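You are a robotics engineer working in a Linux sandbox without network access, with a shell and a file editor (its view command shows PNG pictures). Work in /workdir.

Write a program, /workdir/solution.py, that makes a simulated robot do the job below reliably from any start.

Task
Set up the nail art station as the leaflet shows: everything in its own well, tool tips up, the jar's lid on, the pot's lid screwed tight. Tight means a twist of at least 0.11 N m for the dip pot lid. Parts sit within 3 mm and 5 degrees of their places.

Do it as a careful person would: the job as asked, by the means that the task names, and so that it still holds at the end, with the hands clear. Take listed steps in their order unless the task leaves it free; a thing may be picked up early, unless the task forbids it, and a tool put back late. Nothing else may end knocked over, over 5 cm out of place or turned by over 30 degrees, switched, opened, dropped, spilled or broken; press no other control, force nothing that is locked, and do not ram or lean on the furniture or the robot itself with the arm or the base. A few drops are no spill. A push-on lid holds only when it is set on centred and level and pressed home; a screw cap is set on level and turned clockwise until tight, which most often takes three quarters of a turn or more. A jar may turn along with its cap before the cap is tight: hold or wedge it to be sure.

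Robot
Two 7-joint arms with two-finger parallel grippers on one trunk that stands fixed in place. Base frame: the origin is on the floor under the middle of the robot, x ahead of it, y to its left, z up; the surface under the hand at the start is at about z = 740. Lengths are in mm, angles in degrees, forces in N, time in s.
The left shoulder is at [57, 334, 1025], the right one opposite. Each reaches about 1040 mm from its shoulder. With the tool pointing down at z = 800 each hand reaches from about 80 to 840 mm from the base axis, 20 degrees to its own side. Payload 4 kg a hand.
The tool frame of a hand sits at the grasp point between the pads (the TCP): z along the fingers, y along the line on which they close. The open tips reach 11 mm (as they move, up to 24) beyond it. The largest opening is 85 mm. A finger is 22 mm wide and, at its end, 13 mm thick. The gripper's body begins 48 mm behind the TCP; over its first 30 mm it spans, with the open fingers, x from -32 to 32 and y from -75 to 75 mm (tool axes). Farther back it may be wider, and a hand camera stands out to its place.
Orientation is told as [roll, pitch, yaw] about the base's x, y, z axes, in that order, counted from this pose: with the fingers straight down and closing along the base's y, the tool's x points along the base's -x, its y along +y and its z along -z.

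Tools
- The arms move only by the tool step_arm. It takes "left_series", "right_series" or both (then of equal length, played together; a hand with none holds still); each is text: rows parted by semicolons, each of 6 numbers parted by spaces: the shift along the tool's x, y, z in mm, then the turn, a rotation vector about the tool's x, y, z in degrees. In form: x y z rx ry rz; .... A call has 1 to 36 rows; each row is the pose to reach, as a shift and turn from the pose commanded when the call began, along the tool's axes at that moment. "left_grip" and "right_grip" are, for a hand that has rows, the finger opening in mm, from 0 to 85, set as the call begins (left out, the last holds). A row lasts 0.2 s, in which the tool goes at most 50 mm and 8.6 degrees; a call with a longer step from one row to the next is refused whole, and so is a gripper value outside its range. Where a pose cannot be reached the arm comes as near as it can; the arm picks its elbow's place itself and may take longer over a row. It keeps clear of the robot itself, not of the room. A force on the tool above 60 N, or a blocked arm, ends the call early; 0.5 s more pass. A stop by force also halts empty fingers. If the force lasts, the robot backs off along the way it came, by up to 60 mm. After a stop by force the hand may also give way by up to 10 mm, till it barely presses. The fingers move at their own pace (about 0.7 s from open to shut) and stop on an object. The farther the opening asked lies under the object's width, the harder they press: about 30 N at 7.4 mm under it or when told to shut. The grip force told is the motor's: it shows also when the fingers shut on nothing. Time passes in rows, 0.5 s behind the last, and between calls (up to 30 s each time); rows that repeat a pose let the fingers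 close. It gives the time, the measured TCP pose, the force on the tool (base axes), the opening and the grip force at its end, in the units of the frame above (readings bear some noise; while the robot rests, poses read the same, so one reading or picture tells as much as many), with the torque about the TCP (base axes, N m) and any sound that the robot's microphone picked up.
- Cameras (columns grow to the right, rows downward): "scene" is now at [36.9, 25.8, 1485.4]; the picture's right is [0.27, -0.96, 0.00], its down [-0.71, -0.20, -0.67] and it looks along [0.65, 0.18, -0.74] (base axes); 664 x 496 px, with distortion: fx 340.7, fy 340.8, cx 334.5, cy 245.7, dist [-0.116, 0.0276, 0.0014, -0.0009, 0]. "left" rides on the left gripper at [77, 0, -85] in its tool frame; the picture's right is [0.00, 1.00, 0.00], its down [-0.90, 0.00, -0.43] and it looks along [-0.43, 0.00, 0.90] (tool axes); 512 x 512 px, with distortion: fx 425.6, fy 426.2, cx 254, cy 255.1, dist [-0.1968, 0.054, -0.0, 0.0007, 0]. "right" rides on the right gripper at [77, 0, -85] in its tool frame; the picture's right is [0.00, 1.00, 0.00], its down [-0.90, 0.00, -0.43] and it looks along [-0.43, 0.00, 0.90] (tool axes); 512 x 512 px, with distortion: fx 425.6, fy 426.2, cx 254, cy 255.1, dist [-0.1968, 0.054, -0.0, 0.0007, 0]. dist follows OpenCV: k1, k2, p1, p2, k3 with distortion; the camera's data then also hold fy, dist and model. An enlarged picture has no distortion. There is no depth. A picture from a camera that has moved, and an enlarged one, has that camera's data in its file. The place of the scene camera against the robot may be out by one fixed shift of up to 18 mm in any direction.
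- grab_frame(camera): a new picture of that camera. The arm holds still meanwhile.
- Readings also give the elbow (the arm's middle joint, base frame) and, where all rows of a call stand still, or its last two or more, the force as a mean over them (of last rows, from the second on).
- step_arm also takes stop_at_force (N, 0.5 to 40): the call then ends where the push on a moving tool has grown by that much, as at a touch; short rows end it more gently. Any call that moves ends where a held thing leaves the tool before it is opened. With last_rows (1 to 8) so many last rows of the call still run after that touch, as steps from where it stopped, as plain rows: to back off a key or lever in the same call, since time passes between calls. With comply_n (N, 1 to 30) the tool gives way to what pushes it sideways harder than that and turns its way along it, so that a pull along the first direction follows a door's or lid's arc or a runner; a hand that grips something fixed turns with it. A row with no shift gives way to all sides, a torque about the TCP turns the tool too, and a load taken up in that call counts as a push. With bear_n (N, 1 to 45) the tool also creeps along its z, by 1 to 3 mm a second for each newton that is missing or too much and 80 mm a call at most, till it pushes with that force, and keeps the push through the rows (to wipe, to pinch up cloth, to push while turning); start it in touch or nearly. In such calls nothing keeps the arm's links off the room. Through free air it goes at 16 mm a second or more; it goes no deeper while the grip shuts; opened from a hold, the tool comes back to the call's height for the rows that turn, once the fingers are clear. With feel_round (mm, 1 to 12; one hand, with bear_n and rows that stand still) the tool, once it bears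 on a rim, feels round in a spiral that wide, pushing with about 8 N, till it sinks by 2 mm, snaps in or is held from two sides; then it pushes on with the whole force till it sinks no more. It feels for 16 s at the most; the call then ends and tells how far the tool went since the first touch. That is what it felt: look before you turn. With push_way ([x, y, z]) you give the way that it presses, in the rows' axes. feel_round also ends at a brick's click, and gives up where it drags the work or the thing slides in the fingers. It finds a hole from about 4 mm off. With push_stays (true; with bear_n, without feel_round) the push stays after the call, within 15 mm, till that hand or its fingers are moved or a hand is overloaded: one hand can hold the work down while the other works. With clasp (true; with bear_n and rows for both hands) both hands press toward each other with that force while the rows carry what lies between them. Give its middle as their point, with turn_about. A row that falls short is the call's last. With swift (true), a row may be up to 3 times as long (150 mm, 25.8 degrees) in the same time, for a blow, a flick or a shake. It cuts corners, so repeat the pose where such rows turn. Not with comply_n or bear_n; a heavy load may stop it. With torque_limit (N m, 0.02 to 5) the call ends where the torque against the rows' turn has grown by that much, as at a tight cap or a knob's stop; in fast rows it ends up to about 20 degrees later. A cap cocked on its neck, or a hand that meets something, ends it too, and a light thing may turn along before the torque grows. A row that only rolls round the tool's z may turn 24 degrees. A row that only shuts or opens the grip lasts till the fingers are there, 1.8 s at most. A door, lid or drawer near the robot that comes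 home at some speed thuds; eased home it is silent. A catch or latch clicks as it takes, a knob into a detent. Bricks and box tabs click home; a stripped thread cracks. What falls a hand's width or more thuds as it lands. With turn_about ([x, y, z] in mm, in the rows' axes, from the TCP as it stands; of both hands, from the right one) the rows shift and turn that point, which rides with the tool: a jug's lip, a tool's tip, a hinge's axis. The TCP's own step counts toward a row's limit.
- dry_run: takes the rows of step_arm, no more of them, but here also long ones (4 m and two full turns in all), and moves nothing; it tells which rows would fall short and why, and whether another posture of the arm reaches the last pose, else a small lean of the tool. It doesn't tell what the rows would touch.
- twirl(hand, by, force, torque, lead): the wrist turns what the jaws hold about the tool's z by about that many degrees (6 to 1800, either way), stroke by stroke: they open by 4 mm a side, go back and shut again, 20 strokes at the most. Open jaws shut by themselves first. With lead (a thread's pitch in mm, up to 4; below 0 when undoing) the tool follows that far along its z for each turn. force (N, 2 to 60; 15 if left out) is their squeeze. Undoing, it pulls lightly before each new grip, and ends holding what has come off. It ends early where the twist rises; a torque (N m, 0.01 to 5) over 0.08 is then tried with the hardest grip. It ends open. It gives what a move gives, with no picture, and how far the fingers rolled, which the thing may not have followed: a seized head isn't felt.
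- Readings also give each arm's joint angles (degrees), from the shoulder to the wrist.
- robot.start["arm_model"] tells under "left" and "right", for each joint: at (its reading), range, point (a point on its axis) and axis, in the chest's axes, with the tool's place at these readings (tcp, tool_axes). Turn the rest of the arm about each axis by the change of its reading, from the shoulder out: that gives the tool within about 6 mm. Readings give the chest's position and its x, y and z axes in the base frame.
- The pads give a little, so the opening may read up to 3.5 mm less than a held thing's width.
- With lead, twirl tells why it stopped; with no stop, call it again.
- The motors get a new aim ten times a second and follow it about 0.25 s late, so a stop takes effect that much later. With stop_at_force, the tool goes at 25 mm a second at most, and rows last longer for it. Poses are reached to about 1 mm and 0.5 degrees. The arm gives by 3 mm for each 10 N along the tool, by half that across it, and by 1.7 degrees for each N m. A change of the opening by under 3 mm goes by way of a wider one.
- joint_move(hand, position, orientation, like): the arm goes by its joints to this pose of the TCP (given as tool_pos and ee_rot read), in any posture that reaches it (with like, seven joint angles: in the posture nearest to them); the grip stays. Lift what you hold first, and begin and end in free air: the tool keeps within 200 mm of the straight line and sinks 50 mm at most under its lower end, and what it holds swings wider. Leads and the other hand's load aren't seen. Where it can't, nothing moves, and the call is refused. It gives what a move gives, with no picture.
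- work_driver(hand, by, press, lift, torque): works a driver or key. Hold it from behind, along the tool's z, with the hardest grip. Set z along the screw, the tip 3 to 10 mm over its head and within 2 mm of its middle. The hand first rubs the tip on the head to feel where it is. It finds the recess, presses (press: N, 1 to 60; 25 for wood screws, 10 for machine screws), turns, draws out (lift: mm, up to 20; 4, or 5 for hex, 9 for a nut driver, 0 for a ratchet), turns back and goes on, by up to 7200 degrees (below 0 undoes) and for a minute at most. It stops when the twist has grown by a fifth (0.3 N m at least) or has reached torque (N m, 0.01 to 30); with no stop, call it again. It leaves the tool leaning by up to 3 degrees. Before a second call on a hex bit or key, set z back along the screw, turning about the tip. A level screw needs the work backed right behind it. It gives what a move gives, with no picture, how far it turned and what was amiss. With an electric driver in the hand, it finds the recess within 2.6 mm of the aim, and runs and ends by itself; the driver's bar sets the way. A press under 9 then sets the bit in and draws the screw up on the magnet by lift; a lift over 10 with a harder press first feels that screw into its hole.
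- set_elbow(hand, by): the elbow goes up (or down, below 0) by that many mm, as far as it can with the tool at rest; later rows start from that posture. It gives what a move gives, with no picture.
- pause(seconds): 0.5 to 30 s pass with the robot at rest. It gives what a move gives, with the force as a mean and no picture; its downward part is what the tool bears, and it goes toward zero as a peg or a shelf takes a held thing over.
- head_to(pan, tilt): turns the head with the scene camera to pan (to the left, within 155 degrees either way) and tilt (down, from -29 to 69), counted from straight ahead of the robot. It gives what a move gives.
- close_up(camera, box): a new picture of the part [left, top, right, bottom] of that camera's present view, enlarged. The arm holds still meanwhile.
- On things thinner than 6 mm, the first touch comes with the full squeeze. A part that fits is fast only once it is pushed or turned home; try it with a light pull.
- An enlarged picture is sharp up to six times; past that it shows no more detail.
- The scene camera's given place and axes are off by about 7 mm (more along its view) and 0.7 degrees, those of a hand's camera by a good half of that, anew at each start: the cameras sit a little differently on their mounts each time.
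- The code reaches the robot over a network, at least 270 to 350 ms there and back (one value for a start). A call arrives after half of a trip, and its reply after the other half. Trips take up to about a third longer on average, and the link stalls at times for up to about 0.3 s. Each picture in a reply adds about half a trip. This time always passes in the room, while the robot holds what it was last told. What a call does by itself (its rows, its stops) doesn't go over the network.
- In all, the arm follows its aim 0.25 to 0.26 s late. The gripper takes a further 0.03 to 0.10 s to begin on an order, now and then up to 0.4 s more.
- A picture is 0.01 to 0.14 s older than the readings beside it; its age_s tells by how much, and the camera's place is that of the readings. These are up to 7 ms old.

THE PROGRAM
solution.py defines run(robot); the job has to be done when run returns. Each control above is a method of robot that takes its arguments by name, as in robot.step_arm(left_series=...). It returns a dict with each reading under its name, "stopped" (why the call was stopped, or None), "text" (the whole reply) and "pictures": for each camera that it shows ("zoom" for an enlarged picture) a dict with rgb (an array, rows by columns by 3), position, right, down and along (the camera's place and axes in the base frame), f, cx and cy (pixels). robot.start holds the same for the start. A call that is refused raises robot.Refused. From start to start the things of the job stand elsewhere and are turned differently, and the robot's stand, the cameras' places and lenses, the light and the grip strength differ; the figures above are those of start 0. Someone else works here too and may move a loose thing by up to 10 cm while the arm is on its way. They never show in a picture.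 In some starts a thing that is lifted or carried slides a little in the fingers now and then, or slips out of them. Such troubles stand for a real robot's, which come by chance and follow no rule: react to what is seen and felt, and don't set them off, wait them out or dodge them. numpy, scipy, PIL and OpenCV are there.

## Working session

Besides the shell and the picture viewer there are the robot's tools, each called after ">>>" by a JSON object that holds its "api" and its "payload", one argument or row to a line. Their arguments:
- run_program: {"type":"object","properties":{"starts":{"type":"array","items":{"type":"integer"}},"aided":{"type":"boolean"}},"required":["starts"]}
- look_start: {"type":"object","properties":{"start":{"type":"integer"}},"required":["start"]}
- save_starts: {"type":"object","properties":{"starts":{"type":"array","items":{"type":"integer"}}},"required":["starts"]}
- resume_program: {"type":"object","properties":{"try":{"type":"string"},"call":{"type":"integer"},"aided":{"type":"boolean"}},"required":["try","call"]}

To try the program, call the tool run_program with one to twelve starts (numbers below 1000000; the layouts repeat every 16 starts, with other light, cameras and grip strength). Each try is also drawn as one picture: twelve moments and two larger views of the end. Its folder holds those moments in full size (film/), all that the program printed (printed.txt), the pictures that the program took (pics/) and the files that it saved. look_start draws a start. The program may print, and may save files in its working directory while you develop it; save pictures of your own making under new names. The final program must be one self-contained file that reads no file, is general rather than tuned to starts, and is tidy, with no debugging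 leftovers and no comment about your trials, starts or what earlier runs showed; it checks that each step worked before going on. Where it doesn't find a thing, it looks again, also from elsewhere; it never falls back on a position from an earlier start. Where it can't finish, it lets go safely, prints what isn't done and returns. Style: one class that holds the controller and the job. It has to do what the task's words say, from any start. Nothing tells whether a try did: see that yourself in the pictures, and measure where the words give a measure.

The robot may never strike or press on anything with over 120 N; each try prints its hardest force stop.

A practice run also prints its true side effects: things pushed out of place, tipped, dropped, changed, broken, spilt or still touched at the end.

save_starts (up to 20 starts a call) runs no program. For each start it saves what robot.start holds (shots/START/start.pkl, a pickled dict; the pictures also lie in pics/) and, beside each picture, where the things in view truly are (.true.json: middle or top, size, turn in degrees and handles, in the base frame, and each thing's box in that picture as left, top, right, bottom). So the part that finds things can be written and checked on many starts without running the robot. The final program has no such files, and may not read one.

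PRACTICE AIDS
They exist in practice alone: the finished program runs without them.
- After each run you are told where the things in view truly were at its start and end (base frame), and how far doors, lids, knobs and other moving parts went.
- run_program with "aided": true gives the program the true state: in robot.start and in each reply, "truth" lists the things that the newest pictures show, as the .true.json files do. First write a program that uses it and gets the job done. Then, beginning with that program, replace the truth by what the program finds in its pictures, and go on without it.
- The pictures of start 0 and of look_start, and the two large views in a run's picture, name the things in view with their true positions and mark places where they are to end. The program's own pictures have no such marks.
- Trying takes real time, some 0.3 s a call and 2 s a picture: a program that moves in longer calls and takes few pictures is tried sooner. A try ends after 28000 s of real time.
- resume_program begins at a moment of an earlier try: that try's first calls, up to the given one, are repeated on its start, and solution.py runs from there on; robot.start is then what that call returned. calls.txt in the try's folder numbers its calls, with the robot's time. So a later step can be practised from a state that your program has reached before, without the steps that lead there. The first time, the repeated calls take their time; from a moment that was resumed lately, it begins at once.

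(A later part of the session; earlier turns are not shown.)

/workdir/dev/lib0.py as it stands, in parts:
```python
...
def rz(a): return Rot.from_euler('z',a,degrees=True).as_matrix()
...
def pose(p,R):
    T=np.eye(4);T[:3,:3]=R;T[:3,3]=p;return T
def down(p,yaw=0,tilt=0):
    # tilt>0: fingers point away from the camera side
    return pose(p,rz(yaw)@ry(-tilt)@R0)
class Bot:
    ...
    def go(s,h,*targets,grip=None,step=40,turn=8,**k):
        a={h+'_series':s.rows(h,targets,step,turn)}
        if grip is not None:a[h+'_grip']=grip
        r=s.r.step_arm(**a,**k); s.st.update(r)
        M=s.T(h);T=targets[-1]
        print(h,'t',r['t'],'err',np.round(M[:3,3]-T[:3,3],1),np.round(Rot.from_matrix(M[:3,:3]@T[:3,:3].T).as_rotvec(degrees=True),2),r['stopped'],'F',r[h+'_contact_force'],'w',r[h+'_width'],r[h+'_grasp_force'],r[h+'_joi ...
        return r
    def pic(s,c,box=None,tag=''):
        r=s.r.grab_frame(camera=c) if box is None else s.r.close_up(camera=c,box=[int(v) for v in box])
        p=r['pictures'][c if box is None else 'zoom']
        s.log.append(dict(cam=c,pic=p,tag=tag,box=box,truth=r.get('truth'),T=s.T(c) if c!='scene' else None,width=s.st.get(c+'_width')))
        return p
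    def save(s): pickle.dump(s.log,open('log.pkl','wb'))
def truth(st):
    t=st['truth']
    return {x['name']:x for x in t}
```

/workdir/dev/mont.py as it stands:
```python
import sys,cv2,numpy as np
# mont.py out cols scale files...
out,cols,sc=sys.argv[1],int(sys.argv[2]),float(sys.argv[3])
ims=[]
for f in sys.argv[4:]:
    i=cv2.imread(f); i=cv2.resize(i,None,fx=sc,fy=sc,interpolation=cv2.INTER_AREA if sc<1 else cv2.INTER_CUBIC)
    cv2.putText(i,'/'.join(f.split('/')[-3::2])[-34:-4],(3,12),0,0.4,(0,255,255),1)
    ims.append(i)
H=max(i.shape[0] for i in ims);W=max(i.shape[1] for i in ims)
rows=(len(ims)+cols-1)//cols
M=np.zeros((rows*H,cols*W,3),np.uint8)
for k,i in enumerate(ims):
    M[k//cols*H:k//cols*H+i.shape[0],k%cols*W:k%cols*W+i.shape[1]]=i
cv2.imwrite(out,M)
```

>>> {"api": "run_program", "payload": {
  "starts": [1],
  "aided": true
}}

```text
start 1: the program ran to its end; ended at 71 s after 46 calls; force stops 0; side effects: none; picture: runs/004_start1/film.png
truly, at the start (base frame, mm): desk organiser middle [459.0, 51.0, 757.0], turned -85.0 degrees; amber polish bottle middle [448.0, -176.0, 778.0], turned -53.0 degrees; ivory polish bottle middle [623.0, -73.0, 778.0], turned 147.0 degrees; jade polish bottle middle [334.0, -141.0, 778.0], turned -125.0 degrees; cocoa polish bottle middle [631.0, -165.0, 778.0], turned 76.0 degrees; mixing saucer middle [582.0, -281.0, 749.0], turned 25.0 degrees; dip pot middle [626.0, 231.0, 772.0], turned 42.0 degrees; wipes jar middle [347.0, 449.0, 769.0], turned -177.0 degrees; wipes jar lid middle [559.0, 383.0, 755.0], turned 81.0 degrees; marbling tool middle [442.0, 321.0, 758.0], turned -74.0 degrees; striping brush middle [456.0, 283.0, 758.0], turned -74.0 degrees; flat brush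 middle [429.0, 359.0, 758.0], turned -74.0 degrees; dip pot lid middle [378.0, -253.0, 747.0], turned 118.0 degrees; brush rest middle [430.0, 318.0, 749.0], turned -74.0 degrees; teal mailer right inner wall middle [443.0, 505.0, 741.0], turned to -0.0 degrees (shut 90.0, open 0.0); station leaflet middle [847.0, 157.0, 873.0], turned -84.0 degrees
truly, at the end (base frame, mm): desk organiser middle [459.0, 51.0, 757.0], turned -85.0 degrees; amber polish bottle middle [448.0, -176.0, 778.0], turned -53.0 degrees; ivory polish bottle middle [623.0, -73.0, 778.0], turned 147.0 degrees; jade polish bottle middle [334.0, -141.0, 778.0], turned -125.0 degrees; cocoa polish bottle middle [631.0, -165.0, 778.0], turned 76.0 degrees; mixing saucer middle [582.0, -281.0, 749.0], turned 25.0 degrees; dip pot middle [626.0, 231.0, 772.0], turned 42.0 degrees; wipes jar middle [347.0, 449.0, 769.0], turned -177.0 degrees; wipes jar lid middle [559.0, 383.0, 755.0], turned 81.0 degrees; marbling tool middle [442.0, 321.0, 758.0], turned -74.0 degrees; striping brush middle [456.0, 283.0, 758.0], turned -74.0 degrees; flat brush middle [429.0, 359.0, 758.0], turned -74.0 degrees; dip pot lid middle [378.0, -253.0, 747.0], turned 118.0 degrees; brush rest middle [430.0, 318.0, 749.0], turned -74.0 degrees; teal mailer right inner wall middle [443.0, 505.0, 741.0], turned to -0.0 degrees (shut 90.0, open 0.0); teal mailer right wall top middle [443.0, 535.0, 741.0], turned to -0.0 degrees (shut 90.0, open 0.0)
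truly, parts that move: teal mailer right inner wall turns from 90 (shut) to 0 (open) degrees: -0 at the start, -0 to -0 on the way, -0 at the end; teal mailer right wall top turns from 90 (shut) to 0 (open) degrees: -0 at the start, -0 to -0 on the way, -0 at the end
.0, -280.0]
left t 15.3 err [ 0.8 -0.7  1.8] [0.1  0.3  0.33] None F [0.2, -0.5, 0.3] w 85.1 0.1 [34.7, 34.4, -8.1, 80.3, 8.7, 69.4, 44.9] [170.0, -270.0]
left t 17.9 err [-1.9  1.5 -1.4] [ 0.07 -0.07  0.02] None F [0.4, 0.4, 0.0] w 85.1 0.0 [32.9, 19.9, -0.7, 97.3, -2.0, 53.1, 12.6] [220.0, -240.0]
left t 20.6 err [0.9 0.2 1.6] [-0.18 -0.2  -0.38] None F [0.1, 0.3, -1.1] w 85.1 0.0 [85.1, 14.6, 39.5, 114.9, 15.1, 37.2, -58.4] [250.0, -160.0]
left t 22.8 err [-1.6 -1.5 -0.3] [ 0.3  0.3 -0.3] None F [-0.6, -0.5, -0.4] w 85.1 0.1 [44.0, 30.9, 19.3, 74.3, -9.9, 76.8, -24.7] [250.0, -180.0]
left t 26.6 err [ 1.3  0.7 -0.3] [-0.3  -0.1   0.22] None F [-0.5, 0.2, 0.6] w 85.1 0.1 [18.3, 32.5, -10.6, 103.0, -5.2, 40.2, 66.6] [170.0, -290.0]
left t 30.7 err [-0.4 -0.2 -1.6] [0.18 0.03 0.33] None F [-0.1, -0.5, 0.5] w 85.1 0.1 [10.8, 55.0, -30.6, 67.0, 11.4, 78.1, 132.8] [70.0, -350.0]
left t 35.7 err [ 0.9 -2.2  0. ] [-0.02  0.1  -0.1 ] None F [0.6, -1.0, 0.0] w 85.1 0.1 [-37.3, 24.8, -32.3, 75.9, 11.7, 103.0, 175.5] [0.0, -360.0]
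right t 39.9 err [ 1.1 -1.  -4.3] [0. 0. 0.] None F [0.0, 0.2, -0.1] w 85.2 0.1 [18.6, 42.7, -56.7, 70.9, 34.8, 83.6, 108.7] [350.0, -80.0]
right t 45.6 err [ 0.7 -1.   1.1] [ 1.19 -1.5  -0.43] None F [-0.6, 0.7, -0.1] w 85.2 0.0 [29.6, 66.8, -27.1, 14.8, 8.6, 117.4, 138.1] [0.0, 0.0]
right t 49.2 err [-1.2  0.7  2. ] [-0.78  1.34  0.51] None F [-0.4, 0.2, -0.3] w 85.2 0.0 [35.2, 39.7, -20.0, 68.4, 12.5, 75.5, 81.2] [290.0, -120.0]
right t 52.0 err [-1.   1.5 -0.5] [-0.4 -0.  -0. ] None F [0.1, -0.4, 0.3] w 85.2 0.1 [10.3, 24.0, -21.6, 93.5, -16.0, 52.8, 69.2] [270.0, -170.0]
right t 54.2 err [-3.1 -1.6 -0.9] [-0.1  -0.1  -0.19] None F [-0.5, -0.2, 0.6] w 85.2 0.2 [43.3, 43.2, -8.5, 64.2, 9.4, 76.9, 37.6] [250.0, -160.0]
right t 56.8 err [ 3.4 -0.5  1.9] [0.21 0.35 0.07] None F [-0.6, 0.4, 0.3] w 85.2 0.1 [42.3, 28.2, -0.8, 83.3, -0.4, 58.7, 2.3] [220.0, -220.0]
right t 59.5 err [-0.8 -1.  -1.2] [ 0.09 -0.3   0.24] None F [0.1, -0.3, -0.5] w 85.2 0.0 [87.3, 25.7, 36.9, 100.2, 7.6, 44.0, -59.8] [120.0, -270.0]
right t 61.7 err [-0.4 -0.7  1.8] [-0.3  0.  -0.2] None F [0.3, 0.2, 0.5] w 85.2 0.1 [50.9, 39.8, 21.1, 58.4, -13.1, 84.1, -33.2] [160.0, -230.0]
right t 65.5 err [ 0.1  0.9 -2. ] [ 0.  -0.  -0.1] None F [-0.4, 0.9, 0.4] w 85.2 0.1 [31.3, 38.0, -8.4, 92.0, -4.0, 44.2, 54.9] [270.0, -170.0]
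right t 69.6 err [0.4 0.  0.6] [ 0.16  0.38 -0.03] None F [-0.1, 0.8, 0.8] w 85.2 0.1 [22.1, 61.5, -30.0, 51.0, 10.4, 84.9, 127.2] [330.0, -60.0]
```

```bash
cd /workdir; ls runs/004_start1; python3 dev/mont.py dev/a.png 4 0.7 $(ls runs/004_start1/pics/*png | grep -v 000_ | head -12); python3 - <<'E'
import pickle,numpy as np
from scipy.spatial.transform import Rotation as Rot
np.set_printoptions(precision=2,suppress=True)
L=pickle.load(open('/workdir/runs/004_start1/log.pkl','rb'))
for e in L:
    p=e['pic'];T=e['T']
    C=np.stack([p['right'],p['down'],p['along']],1)
    print(e['cam'],e['tag'],T[:3,:3].T@(p['position']-T[:3,3]),Rot.from_matrix(T[:3,:3].T@C).as_euler('zyx',degrees=True),p['f'],p['cx'],p['cy'],p['rgb'].shape)
E
```

```text
calls.txt
film
film.png
log.pkl
pics
printed.txt
solution.py
left cal [ 72.6    0.44 -77.4 ] [ 90.02 -25.44   0.09] 425.6 254.0 255.1 (512, 512, 3)
left cal [ 71.54  -0.12 -76.98] [ 89.93 -25.32  -0.07] 425.6 254.0 255.1 (512, 512, 3)
left cal [ 73.07  -1.83 -77.63] [ 90.19 -25.36   0.03] 425.6 254.0 255.1 (512, 512, 3)
left cal [ 73.75  -0.9  -77.53] [ 90.03 -25.57   0.01] 425.6 254.0 255.1 (512, 512, 3)
left cal [ 73.82   0.03 -77.37] [ 90.15 -25.43   0.08] 425.6 254.0 255.1 (512, 512, 3)
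left cal [ 74.84  -0.49 -77.07] [ 90.14 -25.55   0.1 ] 425.6 254.0 255.1 (512, 512, 3)
left cal [ 74.13   0.59 -76.96] [ 90.16 -25.46   0.16] 425.6 254.0 255.1 (512, 512, 3)
left cal [ 74.8   -0.9  -76.99] [ 89.85 -25.46  -0.08] 425.6 254.0 255.1 (512, 512, 3)
left cal [ 73.44  -0.93 -76.91] [ 89.83 -25.55  -0.06] 425.6 254.0 255.1 (512, 512, 3)
left zoom [ 73.44  -1.03 -76.91] [ 89.79 -25.56  -0.07] 806.6 252.1 352.2 (512, 512, 3)
left cal [ 72.18   0.62 -77.8 ] [ 90.07 -25.43  -0.02] 425.6 254.0 255.1 (512, 512, 3)
left zoom [ 72.16   0.32 -77.6 ] [ 90.03 -25.43  -0.02] 806.6 252.1 352.2 (512, 512, 3)
right cal [ 78.2   0.  -83.9] [ 90.03 -25.46   0.03] 425.6 254.0 255.1 (512, 512, 3)
right cal [ 77.94   1.06 -83.44] [ 89.95 -25.53  -0.01] 425.6 254.0 255.1 (512, 512, 3)
right cal [ 78.28  -0.17 -83.68] [ 89.98 -25.49   0.04] 425.6 254.0 255.1 (512, 512, 3)
right cal [ 76.91  -1.1  -83.9 ] [ 90.17 -25.49  -0.03] 425.6 254.0 255.1 (512, 512, 3)
right cal [ 78.16  -1.75 -83.68] [ 89.97 -25.46   0.01] 425.6 254.0 255.1 (512, 512, 3)
right cal [ 76.86  -2.   -83.42] [ 89.83 -25.57  -0.07] 425.6 254.0 255.1 (512, 512, 3)
right cal [ 75.48  -1.13 -84.33] [ 89.9  -25.57  -0.04] 425.6 254.0 255.1 (512, 512, 3)
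right cal [ 75.9   -0.13 -83.5 ] [ 90.12 -25.52   0.12] 425.6 254.0 255.1 (512, 512, 3)
right cal [ 77.28  -0.81 -83.55] [ 90.18 -25.46   0.1 ] 425.6 254.0 255.1 (512, 512, 3)
right zoom [ 77.36  -0.71 -83.43] [ 90.22 -25.47   0.12] 806.6 252.1 352.2 (512, 512, 3)
right cal [ 78.47   1.09 -82.63] [ 90.15 -25.5    0.15] 425.6 254.0 255.1 (512, 512, 3)
right zoom [ 78.5    1.09 -82.72] [ 90.18 -25.51   0.15] 806.6 252.1 352.2 (512, 512, 3)
```

View /workdir/dev/a.png

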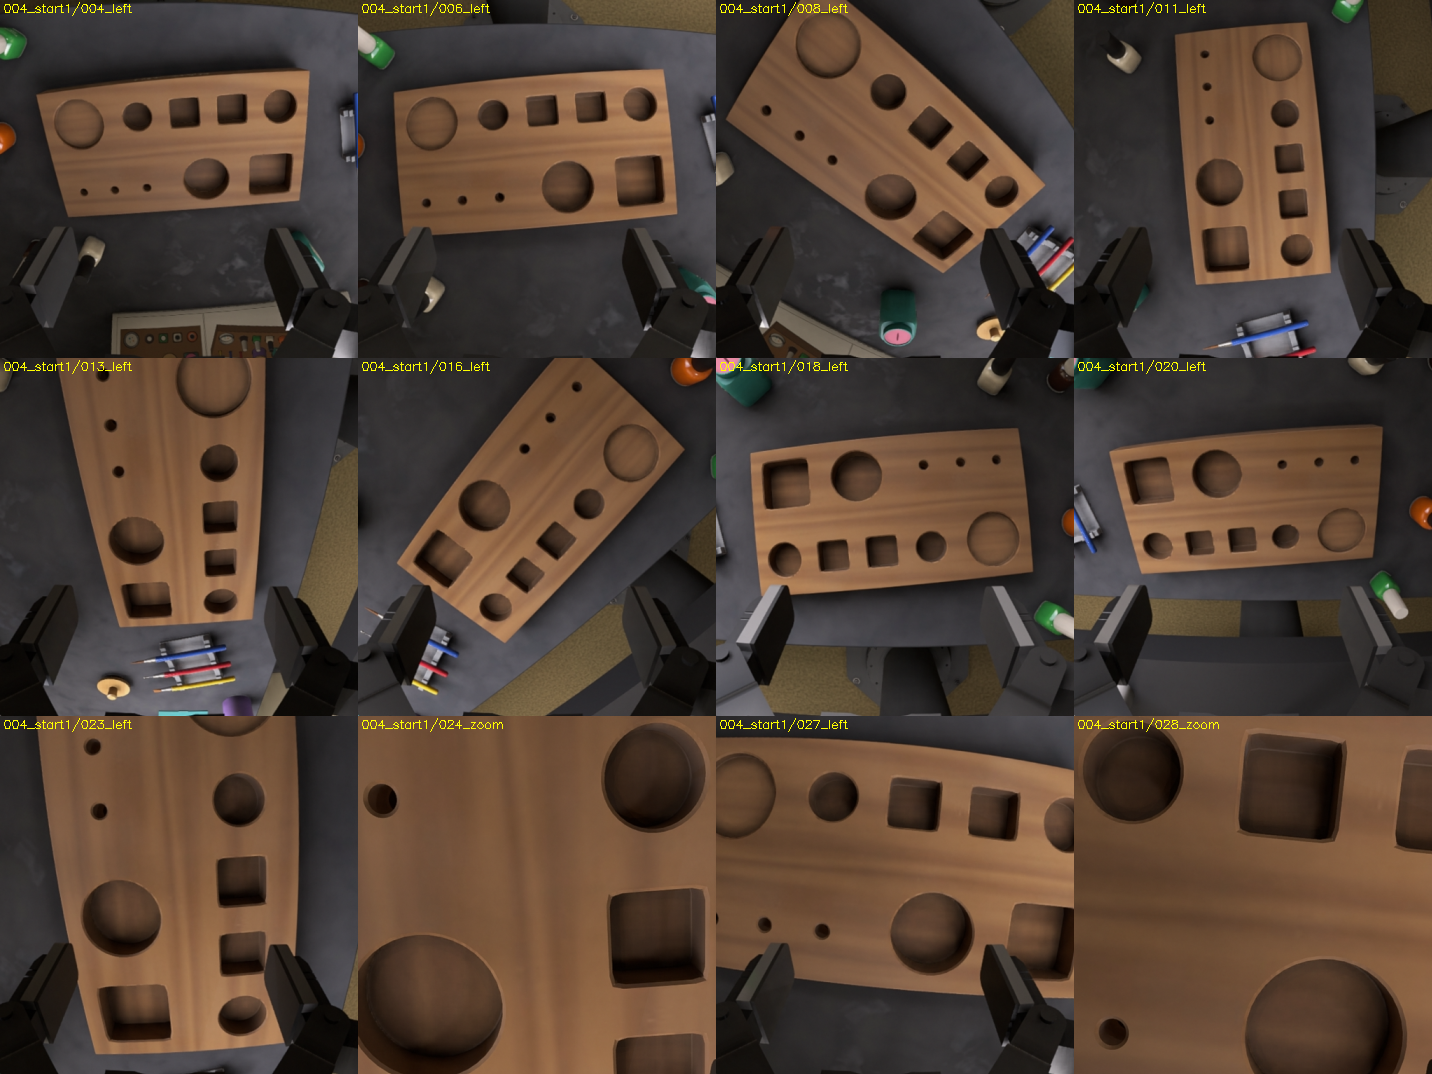

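```bash
cd /workdir; cat > dev/cam0.py <<'E'
import numpy as np, cv2, pickle
from scipy.spatial.transform import Rotation as Rot
from scipy.ndimage import map_coordinates
from scipy.optimize import least_squares
from lib0 import rz,ry,pose
np.set_printoptions(precision=2,suppress=True,linewidth=160)
class Cam:
    def __init__(s,p):
        s.rgb=p['rgb'];s.f=np.array([p['f'],p.get('fy',p['f'])]);s.c=np.array([p['cx'],p['cy']]);s.d=np.array(p.get('dist',[0]*5),float)
        R=np.stack([p['right'],p['down'],p['along']],1);u,_,v=np.linalg.svd(R)
        s.T=pose(p['position'],u@v); s.T0=s.T.copy()
    def proj(s,P,T=None):
        T=s.T if T is None else T
        q=(np.asarray(P)-T[:3,3])@T[:3,:3];x=q[...,0]/q[...,2];y=q[...,1]/q[...,2];r=x*x+y*y
        k1,k2,p1,p2,k3=s.d;g=1+r*(k1+r*(k2+r*k3))
        return np.stack([x*g+2*p1*x*y+p2*(r+2*x*x),y*g+p1*(r+2*y*y)+2*p2*x*y],-1)*s.f+s.c
def delta(v): return pose(v[:3],Rot.from_rotvec(v[3:],degrees=True).as_matrix())
def ap(T,P): return np.asarray(P)@T[:3,:3].T+T[:3,3]
def ortho(c,O,w,h,res,z=0):
    u,v=np.meshgrid(np.arange(-w,w+1e-6,res),np.arange(h,-h-1e-6,-res))
    uv=c.proj(ap(O,np.stack([u,v,0*u+z],-1))).astype(np.float32)
    return cv2.remap(c.rgb,uv[...,0],uv[...,1],cv2.INTER_CUBIC)
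def rrect(a,b,r,n=60,corners=True):
    # points and normals
    P=[];N=[]
    for k,(sx,sy) in enumerate(((1,1),(-1,1),(-1,-1),(1,-1))):
        if corners and r>0:
            for t in np.radians(90*k+(np.arange(n//4)+.5)*90/(n//4)):
                P.append([sx*(a-r)+r*np.cos(t),sy*(b-r)+r*np.sin(t)]);N.append([np.cos(t),np.sin(t)])
    for t in np.linspace(-1,1,max(int(a/2),3)):
        if a-r>1:
            for s in (1,-1): P.append([t*(a-r-1),s*b]);N.append([0,s])
    for t in np.linspace(-1,1,max(int(b/2),3)):
        if b-r>1:
            for s in (1,-1): P.append([s*a,t*(b-r-1)]);N.append([s,0])
    return np.array(P),np.array(N,float)
E
cat > dev/t1.py <<'E'
from cam0 import *
L=pickle.load(open('/workdir/runs/004_start1/log.pkl','rb'))
O=pose([459,51,774],rz(-85))
c=Cam(L[1]['pic'])
im=ortho(c,O,160,90,0.25)
for x in range(-160,161,10): cv2.line(im,(4*(x+160),0),(4*(x+160),20 if x%50==0 else 8),(255,255,0))
for y in range(-90,91,10): cv2.line(im,(0,4*(y+90)),(20 if y%50==0 else 8,4*(y+90)),(255,255,0))
cv2.imwrite('a.png',im[...,::-1])
E
cd dev; python3 t1.py
```

```text
(no output)
```

View /workdir/dev/a.png

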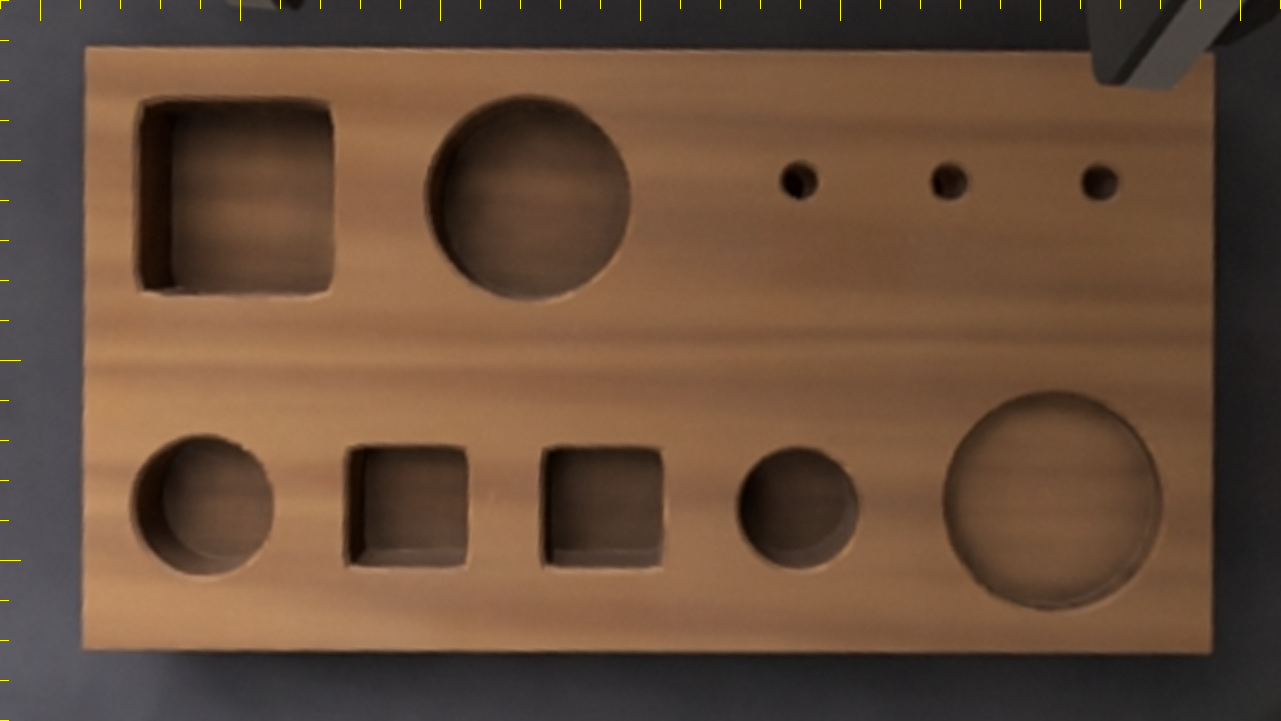

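```bash
cd /workdir/dev; cat > t2.py <<'E'
from cam0 import *
import sys
L=[e for e in pickle.load(open('/workdir/runs/004_start1/log.pkl','rb')) if e['tag']=='cal']
O=pose([459,51,774],rz(-85))
W=np.array([[-110,41,26.5],[-32,41,27.5],[40,45,5.3],[80,45,5.3],[120,45,5.3],[-118,-41,19],[-64.5,-41,16.7],[-12,-41,16.7],[40,-41,16.3],[107.5,-40,29.2]])
SQ=[0,6,7]
def model(W):
    P,N=rrect(150,80,0);I=[-1]*len(P);P=[P];N=[N]
    for i,(x,y,a) in enumerate(W):
        p,n=rrect(a,a,4,corners=False) if i in SQ else rrect(a,a,a,24)
        P.append(p+[x,y]);N.append(-n);I+=[i]*len(p)
    P=np.vstack(P);N=np.vstack(N)
    return np.c_[P,0*P[:,0]],np.c_[N,0*P[:,0]],np.array(I)
def measure(c,P,N,I,rng):
    uv=c.proj(ap(O,P));t=c.proj(ap(O,P+0.1*np.cross([0,0,1],N)))-uv
    n=np.c_[t[:,1],-t[:,0]];n/=np.linalg.norm(n,axis=1)[:,None]
    n*=np.sign(((c.proj(ap(O,P+N*.1))-uv)*n).sum(1))[:,None]
    s=np.arange(-rng,rng+.01,.25)
    q=uv[:,None]+n[:,None]*s[None,:,None]
    im=cv2.GaussianBlur(c.rgb.astype(np.float32),(0,0),0.6)
    g=cv2.remap(im,q[...,0].astype(np.float32),q[...,1].astype(np.float32),cv2.INTER_CUBIC)
    v=np.where((I<0)[:,None],g[...,0]-g[...,2],g[...,0])
    d=-(v[:,4:]-v[:,:-4]);k=d.argmax(1);kk=np.clip(k,1,d.shape[1]-2);r=np.arange(len(k))
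    a,b,cc=d[r,kk-1],d[r,kk],d[r,kk+1];off=s[2:-2][kk]+.25*np.clip(.5*(a-cc)/(a-2*b+cc-1e-6),-1,1)
    ok=(b>6)&(k==kk)&(q>2).all((1,2))&(q<509).all((1,2))
    return uv+n*off[:,None],n,ok
P,N,I=model(W)
obs=[]
for e in L:
    c=Cam(e['pic']); c.T=c.T0@delta([0,0,-15 if e['cam']=='left' else 0,0,0,0])
    for rng in (14,10,6,4,3):
        m,n,ok=measure(c,P,N,I,rng)
        f=lambda v:((c.proj(ap(O,P[ok]),c.T@delta(v))-m[ok])*n[ok]).sum(1)
        r=least_squares(f,np.zeros(6),loss='cauchy',f_scale=rng/8);c.T=c.T@delta(r.x)
    D=np.linalg.inv(c.T0)@c.T; E=np.linalg.inv(e['T'])@c.T
    print(e['cam'],ok.sum(),'%.2f'%np.median(abs(r.fun)),D[:3,3],Rot.from_matrix(D[:3,:3]).as_rotvec(degrees=True),E[:3,3])
    obs.append((e,c,m,n,ok))
pickle.dump(obs,open('obs.pkl','wb'))
# joint fit
for mode in ('cam','tcp'):
  for freef in (0,1):
    def res(v):
        Wv=W+v[22:].reshape(-1,3);Pv=model_d(Wv);out=[]
        Ov=O@delta([v[18],v[19],v[20],0,0,v[21]])
        for e,c,m,n,ok in obs:
            k=0 if e['cam']=='left' else 9
            B=c.T0 if mode=='cam' else e['T']@pose([77,0,-85],np.array([[0,1,0],[-.9026,0,-.4305],[-.4305,0,.9026]]).T)
            c.f=np.array([425.6,426.2])*(1+freef*v[k+6]/100);c.c=np.array([254,255.1])+freef*v[k+7:k+9]
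            out.append(((c.proj(ap(Ov,Pv[ok]),B@delta(v[k:k+6]))-m[ok])*n[ok]).sum(1))
        return np.r_[np.concatenate(out),v*1e-3]
    def model_d(Wv):
        d=np.vstack([Wv-W,[0,0,0]])[I]
        return P+np.c_[d[:,:2],0*I]-N*d[:,2:]
    r=least_squares(res,np.zeros(22+30),loss='soft_l1',f_scale=.3)
    print(mode,freef,'med %.3f'%np.median(abs(r.fun)),'\n',r.x[:9],'\n',r.x[9:18],r.x[18:22])
    if mode=='cam' and freef: print(W+r.x[22:].reshape(-1,3))
E
python3 t2.py
```

```text
left 512 0.27 [  2.04  -0.83 -18.39] [-0.15  0.   -0.14] [ 81.24   2.51 -93.65]
left 506 0.19 [  2.31  -0.53 -18.08] [ 0.06 -0.05 -0.21] [ 79.75   2.17 -93.09]
left 492 0.32 [  2.7   -1.78 -18.39] [-0.21  0.01 -0.14] [ 82.55   0.88 -93.49]
left 514 0.20 [  2.64  -2.24 -18.44] [-0.24  0.12 -0.21] [ 83.73   1.74 -93.2 ]
left 447 0.24 [  3.29  -1.32 -18.7 ] [-0.15 -0.01 -0.11] [ 83.03   3.35 -93.69]
left 497 0.30 [  4.56  -1.73 -18.29] [-0.29 -0.16 -0.17] [ 84.28   4.1  -92.83]
left 506 0.22 [  5.31  -1.21 -18.56] [-0.27 -0.29 -0.18] [ 83.19   5.95 -93.19]
left 507 0.21 [  4.88  -0.82 -18.12] [-0.24 -0.19 -0.26] [ 83.34   3.96 -92.99]
left 369 0.33 [  3.55  -1.69 -18.95] [-0.13 -0.07 -0.21] [ 83.15   2.6  -93.27]
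left 313 0.25 [  2.74   1.11 -18.37] [ 0.59 -0.1  -0.2 ] [ 79.06   3.35 -94.87]
right 509 0.27 [-1.25  6.11 -0.97] [0.26 0.2  0.55] [ 73.1   -1.25 -87.4 ]
right 506 0.22 [-1.66  6.07 -1.71] [0.32 0.19 0.56] [ 73.2   -0.59 -87.6 ]
right 479 0.38 [ 1.32  8.47 -0.89] [ 0.58 -0.04  0.46] [ 71.02   1.16 -88.13]
right 513 0.21 [ 3.44  5.99 -1.55] [ 0.28 -0.06  0.53] [ 72.15   2.32 -87.88]
right 419 0.26 [ 3.62  5.96 -0.46] [ 0.2  -0.18  0.4 ] [ 72.98   1.87 -86.66]
right 501 0.37 [ 4.47  3.43 -1.97] [ 0.09 -0.13  0.52] [ 74.64   2.48 -86.67]
right 503 0.22 [ 2.79  0.75 -2.01] [-0.01 -0.01  0.56] [ 75.68   1.65 -86.47]
right 463 0.26 [ 2.89  1.37 -2.5 ] [0.07 0.02 0.5 ] [ 75.74   2.76 -86.34]
right 333 0.29 [ 2.61  5.65 -1.48] [0.3  0.04 0.56] [ 72.81   1.79 -87.32]
right 290 0.36 [-1.12  7.11 -1.95] [0.53 0.12 0.55] [ 72.9   -0.04 -87.45]
cam 0 med 0.741 
 [  4.9   -3.25 -16.98  -0.54  -0.27   0.04  -0.    -0.     0.  ] 
 [ 2.36  4.16 -0.04  0.21 -0.12  0.82 -0.   -0.    0.  ] [-1.13 -0.44 -1.56 -0.35]
cam 1 med 0.723 
 [  4.72  -3.17 -18.34  -0.35  -1.02   0.2    0.52  -5.85  -1.25] 
 [ 1.78  4.47  0.07 -0.51 -0.87  0.97 -0.13 -6.34  6.01] [-1.04 -0.44 -1.64 -0.52]
[[-110.14   40.4    26.28]
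 [ -32.29   40.4    27.24]
 [  39.61   45.34    4.93]
 [  79.7    45.32    4.93]
 [ 119.56   45.25    4.81]
 [-118.06  -41.42   18.72]
 [ -64.37  -41.44   16.33]
 [ -12.41  -41.51   16.27]
 [  39.67  -41.6    16.12]
 [ 107.35  -39.73   29.16]]
tcp 0 med 0.419 
 [ 4.39 -1.04 -9.84 -0.12 -0.25 -0.49  0.    0.    0.  ] 
 [ 0.21  2.42 -0.67 -0.02  0.19  0.24 -0.    0.   -0.  ] [-0.63 -0.36  0.07  0.26]
tcp 1 med 0.419 
 [  4.39  -0.93 -10.57  -0.08  -0.26  -0.5    0.26  -0.14  -0.17] 
 [ 0.16  2.38 -0.41  0.04  0.16  0.23 -0.08 -0.37 -0.5 ] [-0.64 -0.36  0.06  0.27]
```

```bash
cd /workdir/dev; cat > t3.py <<'E'
from cam0 import *
exec(open('t2.py').read().split("obs=[]")[0])
obs=pickle.load(open('obs.pkl','rb'))
NOM=pose([77,0,-85],np.array([[0,1,0],[-.9026,0,-.4305],[-.4305,0,.9026]]).T)
def model_d(Wv):
    d=np.vstack([Wv-W,[0,0,0]])[I]
    return P+np.c_[d[:,:2],0*I]-N*d[:,2:]
for mode in ('tcp','cam','tcp+camR'):
    def res(v):
        Wv=W+v[16:46].reshape(-1,3);Pv=model_d(Wv);out=[]
        Ov=O@delta([v[12],v[13],v[14],0,0,v[15]]);dv=v[46:].reshape(-1,6)
        for j,(e,c,m,n,ok) in enumerate(obs):
            k=0 if e['cam']=='left' else 6
            T=e['T'].copy()
            if mode=='cam': T=c.T0@np.linalg.inv(NOM)
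            if mode=='tcp+camR': T[:3,:3]=(c.T0@np.linalg.inv(NOM))[:3,:3]
            T[:3,3]+=dv[j,:3];T[:3,:3]=Rot.from_rotvec(dv[j,3:],degrees=True).as_matrix()@T[:3,:3]
            out.append(((c.proj(ap(Ov,Pv[ok]),T@NOM@delta(v[k:k+6]))-m[ok])*n[ok]).sum(1))
        return np.r_[np.concatenate(out),v[:46]*1e-3,(dv*[1,1,1,20,20,20]).ravel()]
    r=least_squares(res,np.zeros(46+120),loss='soft_l1',f_scale=.3,max_nfev=15)
    print(mode,'med %.3f'%np.median(abs(r.fun)),r.x[:6],r.x[6:12],r.x[12:16])
    dv=r.x[46:].reshape(-1,6);print(dv.std(0))
    if mode!='cam':
        for j,o in enumerate(obs): print(dv[j],o[0]['T'][:3,3])
print(W+r.x[16:46].reshape(-1,3))
E
time python3 t3.py
```

```text
tcp med 0.203 [ 2.37 -0.82 -6.15  0.03  0.15 -0.42] [ 0.3   1.61  2.15 -0.04  0.17  0.33] [-0.67 -0.25 -3.09  0.18]
[0.28 0.47 0.44 0.15 0.12 0.12]
[-0.45  0.1   0.55 -0.09  0.01 -0.08] [ 423.6   50.2 1000.3]
[-0.08  0.32 -0.38 -0.1  -0.09  0.04] [519.6  51.9 965.8]
[-0.24 -0.57  0.66 -0.3  -0.01 -0.31] [445.   37.7 953.5]
[ 0.09  0.42  0.88  0.17 -0.07 -0.02] [460.6 114.7 992.8]
[-0.32 -0.72  0.27 -0.13  0.08 -0.23] [459.8  24.7 934.9]
[ 0.22 -0.19  0.61  0.12 -0.17 -0.17] [450.3  59.3 972.5]
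[-0.14 -0.18  0.77  0.23  0.11 -0.12] [398.9  51.2 966.2]
[ 0.59  0.16  0.42  0.16 -0.15  0.04] [ 492.9   49.5 1000.6]
[-0.38 -0.3   0.6   0.01 -0.2   0.17] [460.3  81.9 854.8]
[-0.11  1.5   0.61 -0.23 -0.07 -0.17] [501.8  58.4 847. ]
[ 0.06 -0.23 -0.17 -0.06  0.17 -0.04] [424.6  50.  996.6]
[ 0.41  0.26  0.13 -0.02 -0.06  0.03] [520.7  50.  965.7]
[ 0.02 -0.04 -0.15  0.06  0.04  0.02] [444.8  64.7 955.6]
[ 0.18 -0.57  0.04 -0.1  -0.05 -0.2 ] [458.  -11.2 994.1]
[-0.21  0.02 -0.41  0.23  0.1   0.02] [455.9  75.  932.2]
[ 0.06  0.   -0.31  0.03 -0.03  0.11] [455.6  43.7 975.8]
[-0.29  0.14 -0.08  0.    0.12  0.06] [397.2  50.  963.4]
[ 0.1  -0.05 -0.42 -0.05 -0.27 -0.07] [ 494.1   50.3 1002.7]
[ 0.34 -0.61 -0.28  0.22 -0.06 -0.14] [459.1  21.7 853.1]
[ 0.46 -0.07 -0.32 -0.06  0.14 -0.08] [502.6  43.4 849.2]
cam med 0.247 [  1.49  -0.63 -10.87  -0.05   0.47  -0.5 ] [ 0.49  1.19  3.73 -0.03  0.29  0.23] [-1.53 -0.43 -6.32  0.33]
[0.46 0.34 0.69 0.25 0.44 0.07]
tcp+camR med 0.204 [ 2.31 -0.8  -6.08 -0.01  0.15 -0.43] [ 0.29  1.54  2.14 -0.03  0.2   0.32] [-0.78 -0.25 -3.11  0.21]
[0.27 0.45 0.44 0.11 0.11 0.04]
[-0.42  0.14  0.55  0.01  0.01 -0.03] [ 423.6   50.2 1000.3]
[ 0.01  0.26 -0.37 -0.1  -0.19  0.01] [519.6  51.9 965.8]
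[-0.18 -0.51  0.68 -0.26 -0.07 -0.1 ] [445.   37.7 953.5]
[ 0.08  0.35  0.92  0.09 -0.04  0.03] [460.6 114.7 992.8]
[-0.31 -0.7   0.25 -0.1   0.11 -0.08] [459.8  24.7 934.9]
[ 0.22 -0.23  0.6   0.02 -0.19 -0.03] [450.3  59.3 972.5]
[-0.18 -0.2   0.74  0.09  0.08 -0.01] [398.9  51.2 966.2]
[ 0.57  0.19  0.43  0.18 -0.18 -0.05] [ 492.9   49.5 1000.6]
[-0.4  -0.44  0.54 -0.02 -0.16 -0.11] [460.3  81.9 854.8]
[-0.11  1.43  0.62 -0.08 -0.01 -0.05] [501.8  58.4 847. ]
[ 0.09 -0.2  -0.17 -0.06  0.1  -0.01] [424.6  50.  996.6]
[ 0.4   0.2   0.13 -0.02 -0.07 -0.  ] [520.7  50.  965.7]
[ 0.06 -0.05 -0.14  0.08  0.01  0.01] [444.8  64.7 955.6]
[ 0.12 -0.53  0.02 -0.12 -0.01 -0.01] [458.  -11.2 994.1]
[-0.22  0.03 -0.4   0.19  0.1  -0.  ] [455.9  75.  932.2]
[ 0.02  0.04 -0.32  0.1  -0.03 -0.02] [455.6  43.7 975.8]
[-0.26  0.17 -0.06  0.07  0.1  -0.  ] [397.2  50.  963.4]
[ 0.07 -0.08 -0.44 -0.06 -0.26  0.01] [ 494.1   50.3 1002.7]
[ 0.34 -0.63 -0.28  0.18 -0.07  0.02] [459.1  21.7 853.1]
[ 0.4   0.05 -0.28 -0.01  0.03  0.01] [502.6  43.4 849.2]
[[-110.07   40.39   26.23]
 [ -32.34   40.38   27.23]
 [  39.48   45.24    4.9 ]
 [  79.43   45.18    4.85]
 [ 119.42   45.14    4.78]
 [-118.03  -41.45   18.72]
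 [ -64.38  -41.44   16.34]
 [ -12.5   -41.48   16.29]
 [  39.54  -41.62   16.11]
 [ 107.23  -39.7    29.17]]
real	1m22.990s
user	1m29.510s
sys	0m0.890s
```

```bash
cd /workdir; cat >> dev/lib0.py <<'E'
NOM=pose([77,0,-85],np.array([[0,1,0],[-.9026,0,-.4305],[-.4305,0,.9026]]).T)
def dl(v): return pose(v[:3],Rot.from_rotvec(v[3:],degrees=True).as_matrix())
MOUNT1={'left':NOM@dl([4.39,-1.04,-9.84,-.12,-.25,-.49]),'right':NOM@dl([.21,2.42,-.67,-.02,.19,.24])}
def aim(p,yaw,tilt,dist,up=0.1):
    T=down([0,0,0],yaw,tilt);C=T@NOM
    T[:3,3]=np.array(p)-C[:3,2]*dist-C[:3,3]+C[:3,1]*dist*up
    return T
def boxat(b,h,p,size):
    C=b.T(h)@MOUNT1[h];q=(np.array(p)-C[:3,3])@C[:3,:3];u=q[:2]/q[2]*425+255;r=size/2/q[2]*425
    return np.clip([u[0]-r,u[1]-r,u[0]+r,u[1]+r],0,511)
E
cat > solution.py <<'E'
import sys; sys.path.insert(0,'/workdir/dev')
from lib0 import *
def run(robot):
    b=Bot(robot)
    t=truth(robot.start)
    def shoot(h,n,yaw,tilt,size=100,dist=260):
        p=t[n]['centre']
        b.go(h,aim(p,yaw,tilt,dist)); b.pic(h,box=boxat(b,h,p,size),tag=n)
    for n,yaw,tilt in (('ivory polish bottle',-20,30),('cocoa polish bottle',-5,30),('mixing saucer',-10,30),('mixing saucer',-10,-25),('amber polish bottle',-60,30),('dip pot lid',-90,25),('jade polish bottle',-90,25),('jade polish bottle',-90,-25),('ivory polish bottle',-90,-25)):
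        shoot('right',n,yaw,tilt)
    b.go('right',down([450,-400,1050],-60))
    for n,yaw,tilt in (('dip pot',0,30),('dip pot',60,-25),('wipes jar lid',30,30),('wipes jar',80,25),('wipes jar',80,-25)):
        shoot('left',n,yaw,tilt)
    shoot('left','marbling tool',95,-25,160); shoot('left','marbling tool',95,25,160)
    # small steps over the organiser
    h='left';T=aim([459,51,774],90,0,200); b.go(h,T); b.go(h,T); b.pic(h,tag='step')
    for row in ['3 0 0','3 0 0','10 0 0','30 0 0','0 3 0','0 10 0','0 30 0','0 0 3','0 0 10','0 0 30','-46 0 0','0 -43 0','0 0 -43']:
        r=robot.step_arm(left_series=row+' 0 0 0');b.st.update(r);b.pic(h,tag='step '+row)
    b.save()
E
```

```text
(no output)
```

>>> {"api": "run_program", "payload": {
  "starts": [1],
  "aided": true
}}

```text
start 1: the program ran to its end; ended at 74 s after 62 calls; force stops 0; side effects: none; picture: runs/005_start1/film.png
truly, at the start (base frame, mm): desk organiser middle [459.0, 51.0, 757.0], turned -85.0 degrees; amber polish bottle middle [448.0, -176.0, 778.0], turned -53.0 degrees; ivory polish bottle middle [623.0, -73.0, 778.0], turned 147.0 degrees; jade polish bottle middle [334.0, -141.0, 778.0], turned -125.0 degrees; cocoa polish bottle middle [631.0, -165.0, 778.0], turned 76.0 degrees; mixing saucer middle [582.0, -281.0, 749.0], turned 25.0 degrees; dip pot middle [626.0, 231.0, 772.0], turned 42.0 degrees; wipes jar middle [347.0, 449.0, 769.0], turned -177.0 degrees; wipes jar lid middle [559.0, 383.0, 755.0], turned 81.0 degrees; marbling tool middle [442.0, 321.0, 758.0], turned -74.0 degrees; striping brush middle [456.0, 283.0, 758.0], turned -74.0 degrees; flat brush middle [429.0, 359.0, 758.0], turned -74.0 degrees; dip pot lid middle [378.0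, -253.0, 747.0], turned 118.0 degrees; brush rest middle [430.0, 318.0, 749.0], turned -74.0 degrees; teal mailer right inner wall middle [443.0, 505.0, 741.0], turned to -0.0 degrees (shut 90.0, open 0.0); station leaflet middle [847.0, 157.0, 873.0], turned -84.0 degrees
truly, at the end (base frame, mm): desk organiser middle [459.0, 51.0, 757.0], turned -85.0 degrees; amber polish bottle middle [448.0, -176.0, 778.0], turned -53.0 degrees; ivory polish bottle middle [623.0, -73.0, 778.0], turned 147.0 degrees; jade polish bottle middle [334.0, -141.0, 778.0], turned -125.0 degrees; cocoa polish bottle middle [631.0, -165.0, 778.0], turned 76.0 degrees; mixing saucer middle [582.0, -281.0, 749.0], turned 25.0 degrees; dip pot middle [626.0, 231.0, 772.0], turned 42.0 degrees; wipes jar middle [347.0, 449.0, 769.0], turned -177.0 degrees; wipes jar lid middle [559.0, 383.0, 755.0], turned 81.0 degrees; marbling tool middle [442.0, 321.0, 758.0], turned -74.0 degrees; striping brush middle [456.0, 283.0, 758.0], turned -74.0 degrees; flat brush middle [429.0, 359.0, 758.0], turned -74.0 degrees; dip pot lid middle [378.0, -253.0, 747.0], turned 118.0 degrees; brush rest middle [430.0, 318.0, 749.0], turned -74.0 degrees; pleated filter middle [498.0, -465.0, 750.0], turned -94.0 degrees; wrist rest middle [383.0, -520.0, 757.0], turned -92.0 degrees
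truly, parts that move: teal mailer right inner wall turns from 90 (shut) to 0 (open) degrees: -0 at the start, -0 to -0 on the way, -0 at the end; teal mailer right wall top turns from 90 (shut) to 0 (open) degrees: -0 at the start, -0 to -0 on the way, -0 at the end; teal mailer right front ear turns from 90 (shut) to 0 (open) degrees: -0 at the start, -0 to -0 on the way, -0 at the end
right t 5.9 err [-0.3  1.3 -2. ] [ 0.15 -0.13 -0.2 ] None F [-0.2, -0.8, 0.1] w 85.2 0.0 [41.3, 20.6, 29.3, 131.8, 45.5, 3.9, 108.9] [360.0, -100.0]
right t 10.1 err [-0.7 -2.6  0.4] [ 0.23  0.26 -0.18] None F [-0.4, 0.0, 0.4] w 85.2 0.2 [-1.7, 70.3, -19.0, 18.9, 10.9, 116.1, 163.8] [350.0, -10.0]
right t 13.8 err [ 1.1 -1.1 -0.9] [ 0.13 -0.43 -0.05] None F [0.9, 0.4, -0.1] w 85.2 0.1 [75.9, 33.2, 32.9, 101.5, 13.6, 58.9, 65.6] [130.0, -130.0]
right t 16.0 err [ 0.4 -0.1  0.1] [-0.4   0.09  0.06] None F [0.0, -0.7, 1.0] w 85.2 0.1 [67.7, 33.1, 37.6, 106.5, 2.0, 60.5, 56.5] [300.0, -190.0]
right t 18.2 err [-0.1  2.4 -1.3] [-0.    0.36  0.23] None F [0.4, -0.1, 0.2] w 85.2 0.0 [77.1, 35.7, 34.5, 93.0, -2.0, 74.9, 46.3] [280.0, -190.0]
right t 21.2 err [-0.7 -0.2  3.1] [ 0.   -0.27 -0.03] None F [0.1, -1.3, 0.0] w 85.2 0.0 [24.0, 7.8, 27.1, 129.8, -37.9, 51.0, 119.3] [340.0, -60.0]
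right t 24.4 err [-0.6 -2.3 -3.6] [ 0.1   0.18 -0.02] None F [-0.1, -0.4, 0.6] w 85.2 0.0 [19.2, 43.2, 24.2, 73.5, -44.1, 72.0, 105.4] [290.0, -130.0]
right t 28.3 err [-0.9  4.1  3.7] [-0.12 -0.19 -0.2 ] None F [0.6, 0.3, 0.1] w 85.2 0.1 [15.8, 12.7, 32.2, 92.3, -6.8, 76.8, 137.2] [360.0, -40.0]
left t 30.4 err [1.4 1.  0.3] [-0.   0.2  0.2] None F [1.1, -0.9, 1.1] w 85.1 0.0 [5.1, 20.8, -14.9, 121.3, 56.1, 17.0, 110.8] [80.0, -360.0]
left t 33.9 err [-1.8 -3.  -0.1] [-0.36 -0.21 -0.33] None F [0.8, -0.7, -0.4] w 85.1 0.1 [-15.0, 59.8, -31.6, 42.4, 4.2, 93.3, 115.4] [70.0, -310.0]
left t 37.2 err [-0.   3.9  1.5] [ 0.2 -0.   0.1] None F [0.2, -0.1, 0.5] w 85.1 0.1 [14.4, 17.8, 1.9, 130.4, 66.3, 21.3, 76.5] [100.0, -360.0]
left t 39.9 err [ 0.7 -2.9 -1.9] [-0.02 -0.09  0.16] None F [0.2, -0.3, 0.3] w 85.1 0.1 [19.3, 10.4, -0.1, 132.2, 34.6, 47.3, 54.4] [130.0, -240.0]
left t 43.4 err [1.6 1.2 2.7] [ 0.38 -0.16 -0.26] None F [0.3, 0.4, 0.5] w 85.1 0.1 [-49.8, 28.1, -8.9, 100.3, -11.5, 71.8, 147.0] [110.0, -360.0]
left t 46.3 err [-0.3  2.1 -2.1] [-0.22  0.25  0.17] None F [0.2, -0.4, -0.8] w 85.1 0.2 [-35.3, 26.4, -11.9, 107.9, -22.1, 57.1, 122.8] [150.0, -350.0]
left t 49.1 err [-1.9 -0.6  3.2] [ 0.  -0.  -0.1] None F [0.1, 0.6, -0.7] w 85.1 0.1 [39.9, 31.1, 16.8, 100.2, 14.6, 63.2, 52.5] [170.0, -310.0]
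left t 51.5 err [ 1.1 -1.9  0.5] [0.1 0.1 0. ] None F [1.2, 0.0, 0.1] w 85.1 0.0 [37.1, 33.4, 4.6, 93.3, -3.1, 53.5, 58.6] [170.0, -280.0]
left t 53.3 err [-1.3 -1.2 -1.4] [-0.1  0.1 -0. ] None F [0.0, 0.5, 0.3] w 85.1 0.1 [36.9, 33.3, 4.4, 94.0, -3.2, 52.9, 58.7] [170.0, -280.0]
```

```bash
cd /workdir; python3 dev/mont.py dev/a.png 3 0.95 $(ls runs/005_start1/pics/*zoom.png | head -9);python3 dev/mont.py dev/b.png 4 0.8 $(ls runs/005_start1/pics/*zoom.png | tail -n +10)
```

```text
(no output)
```

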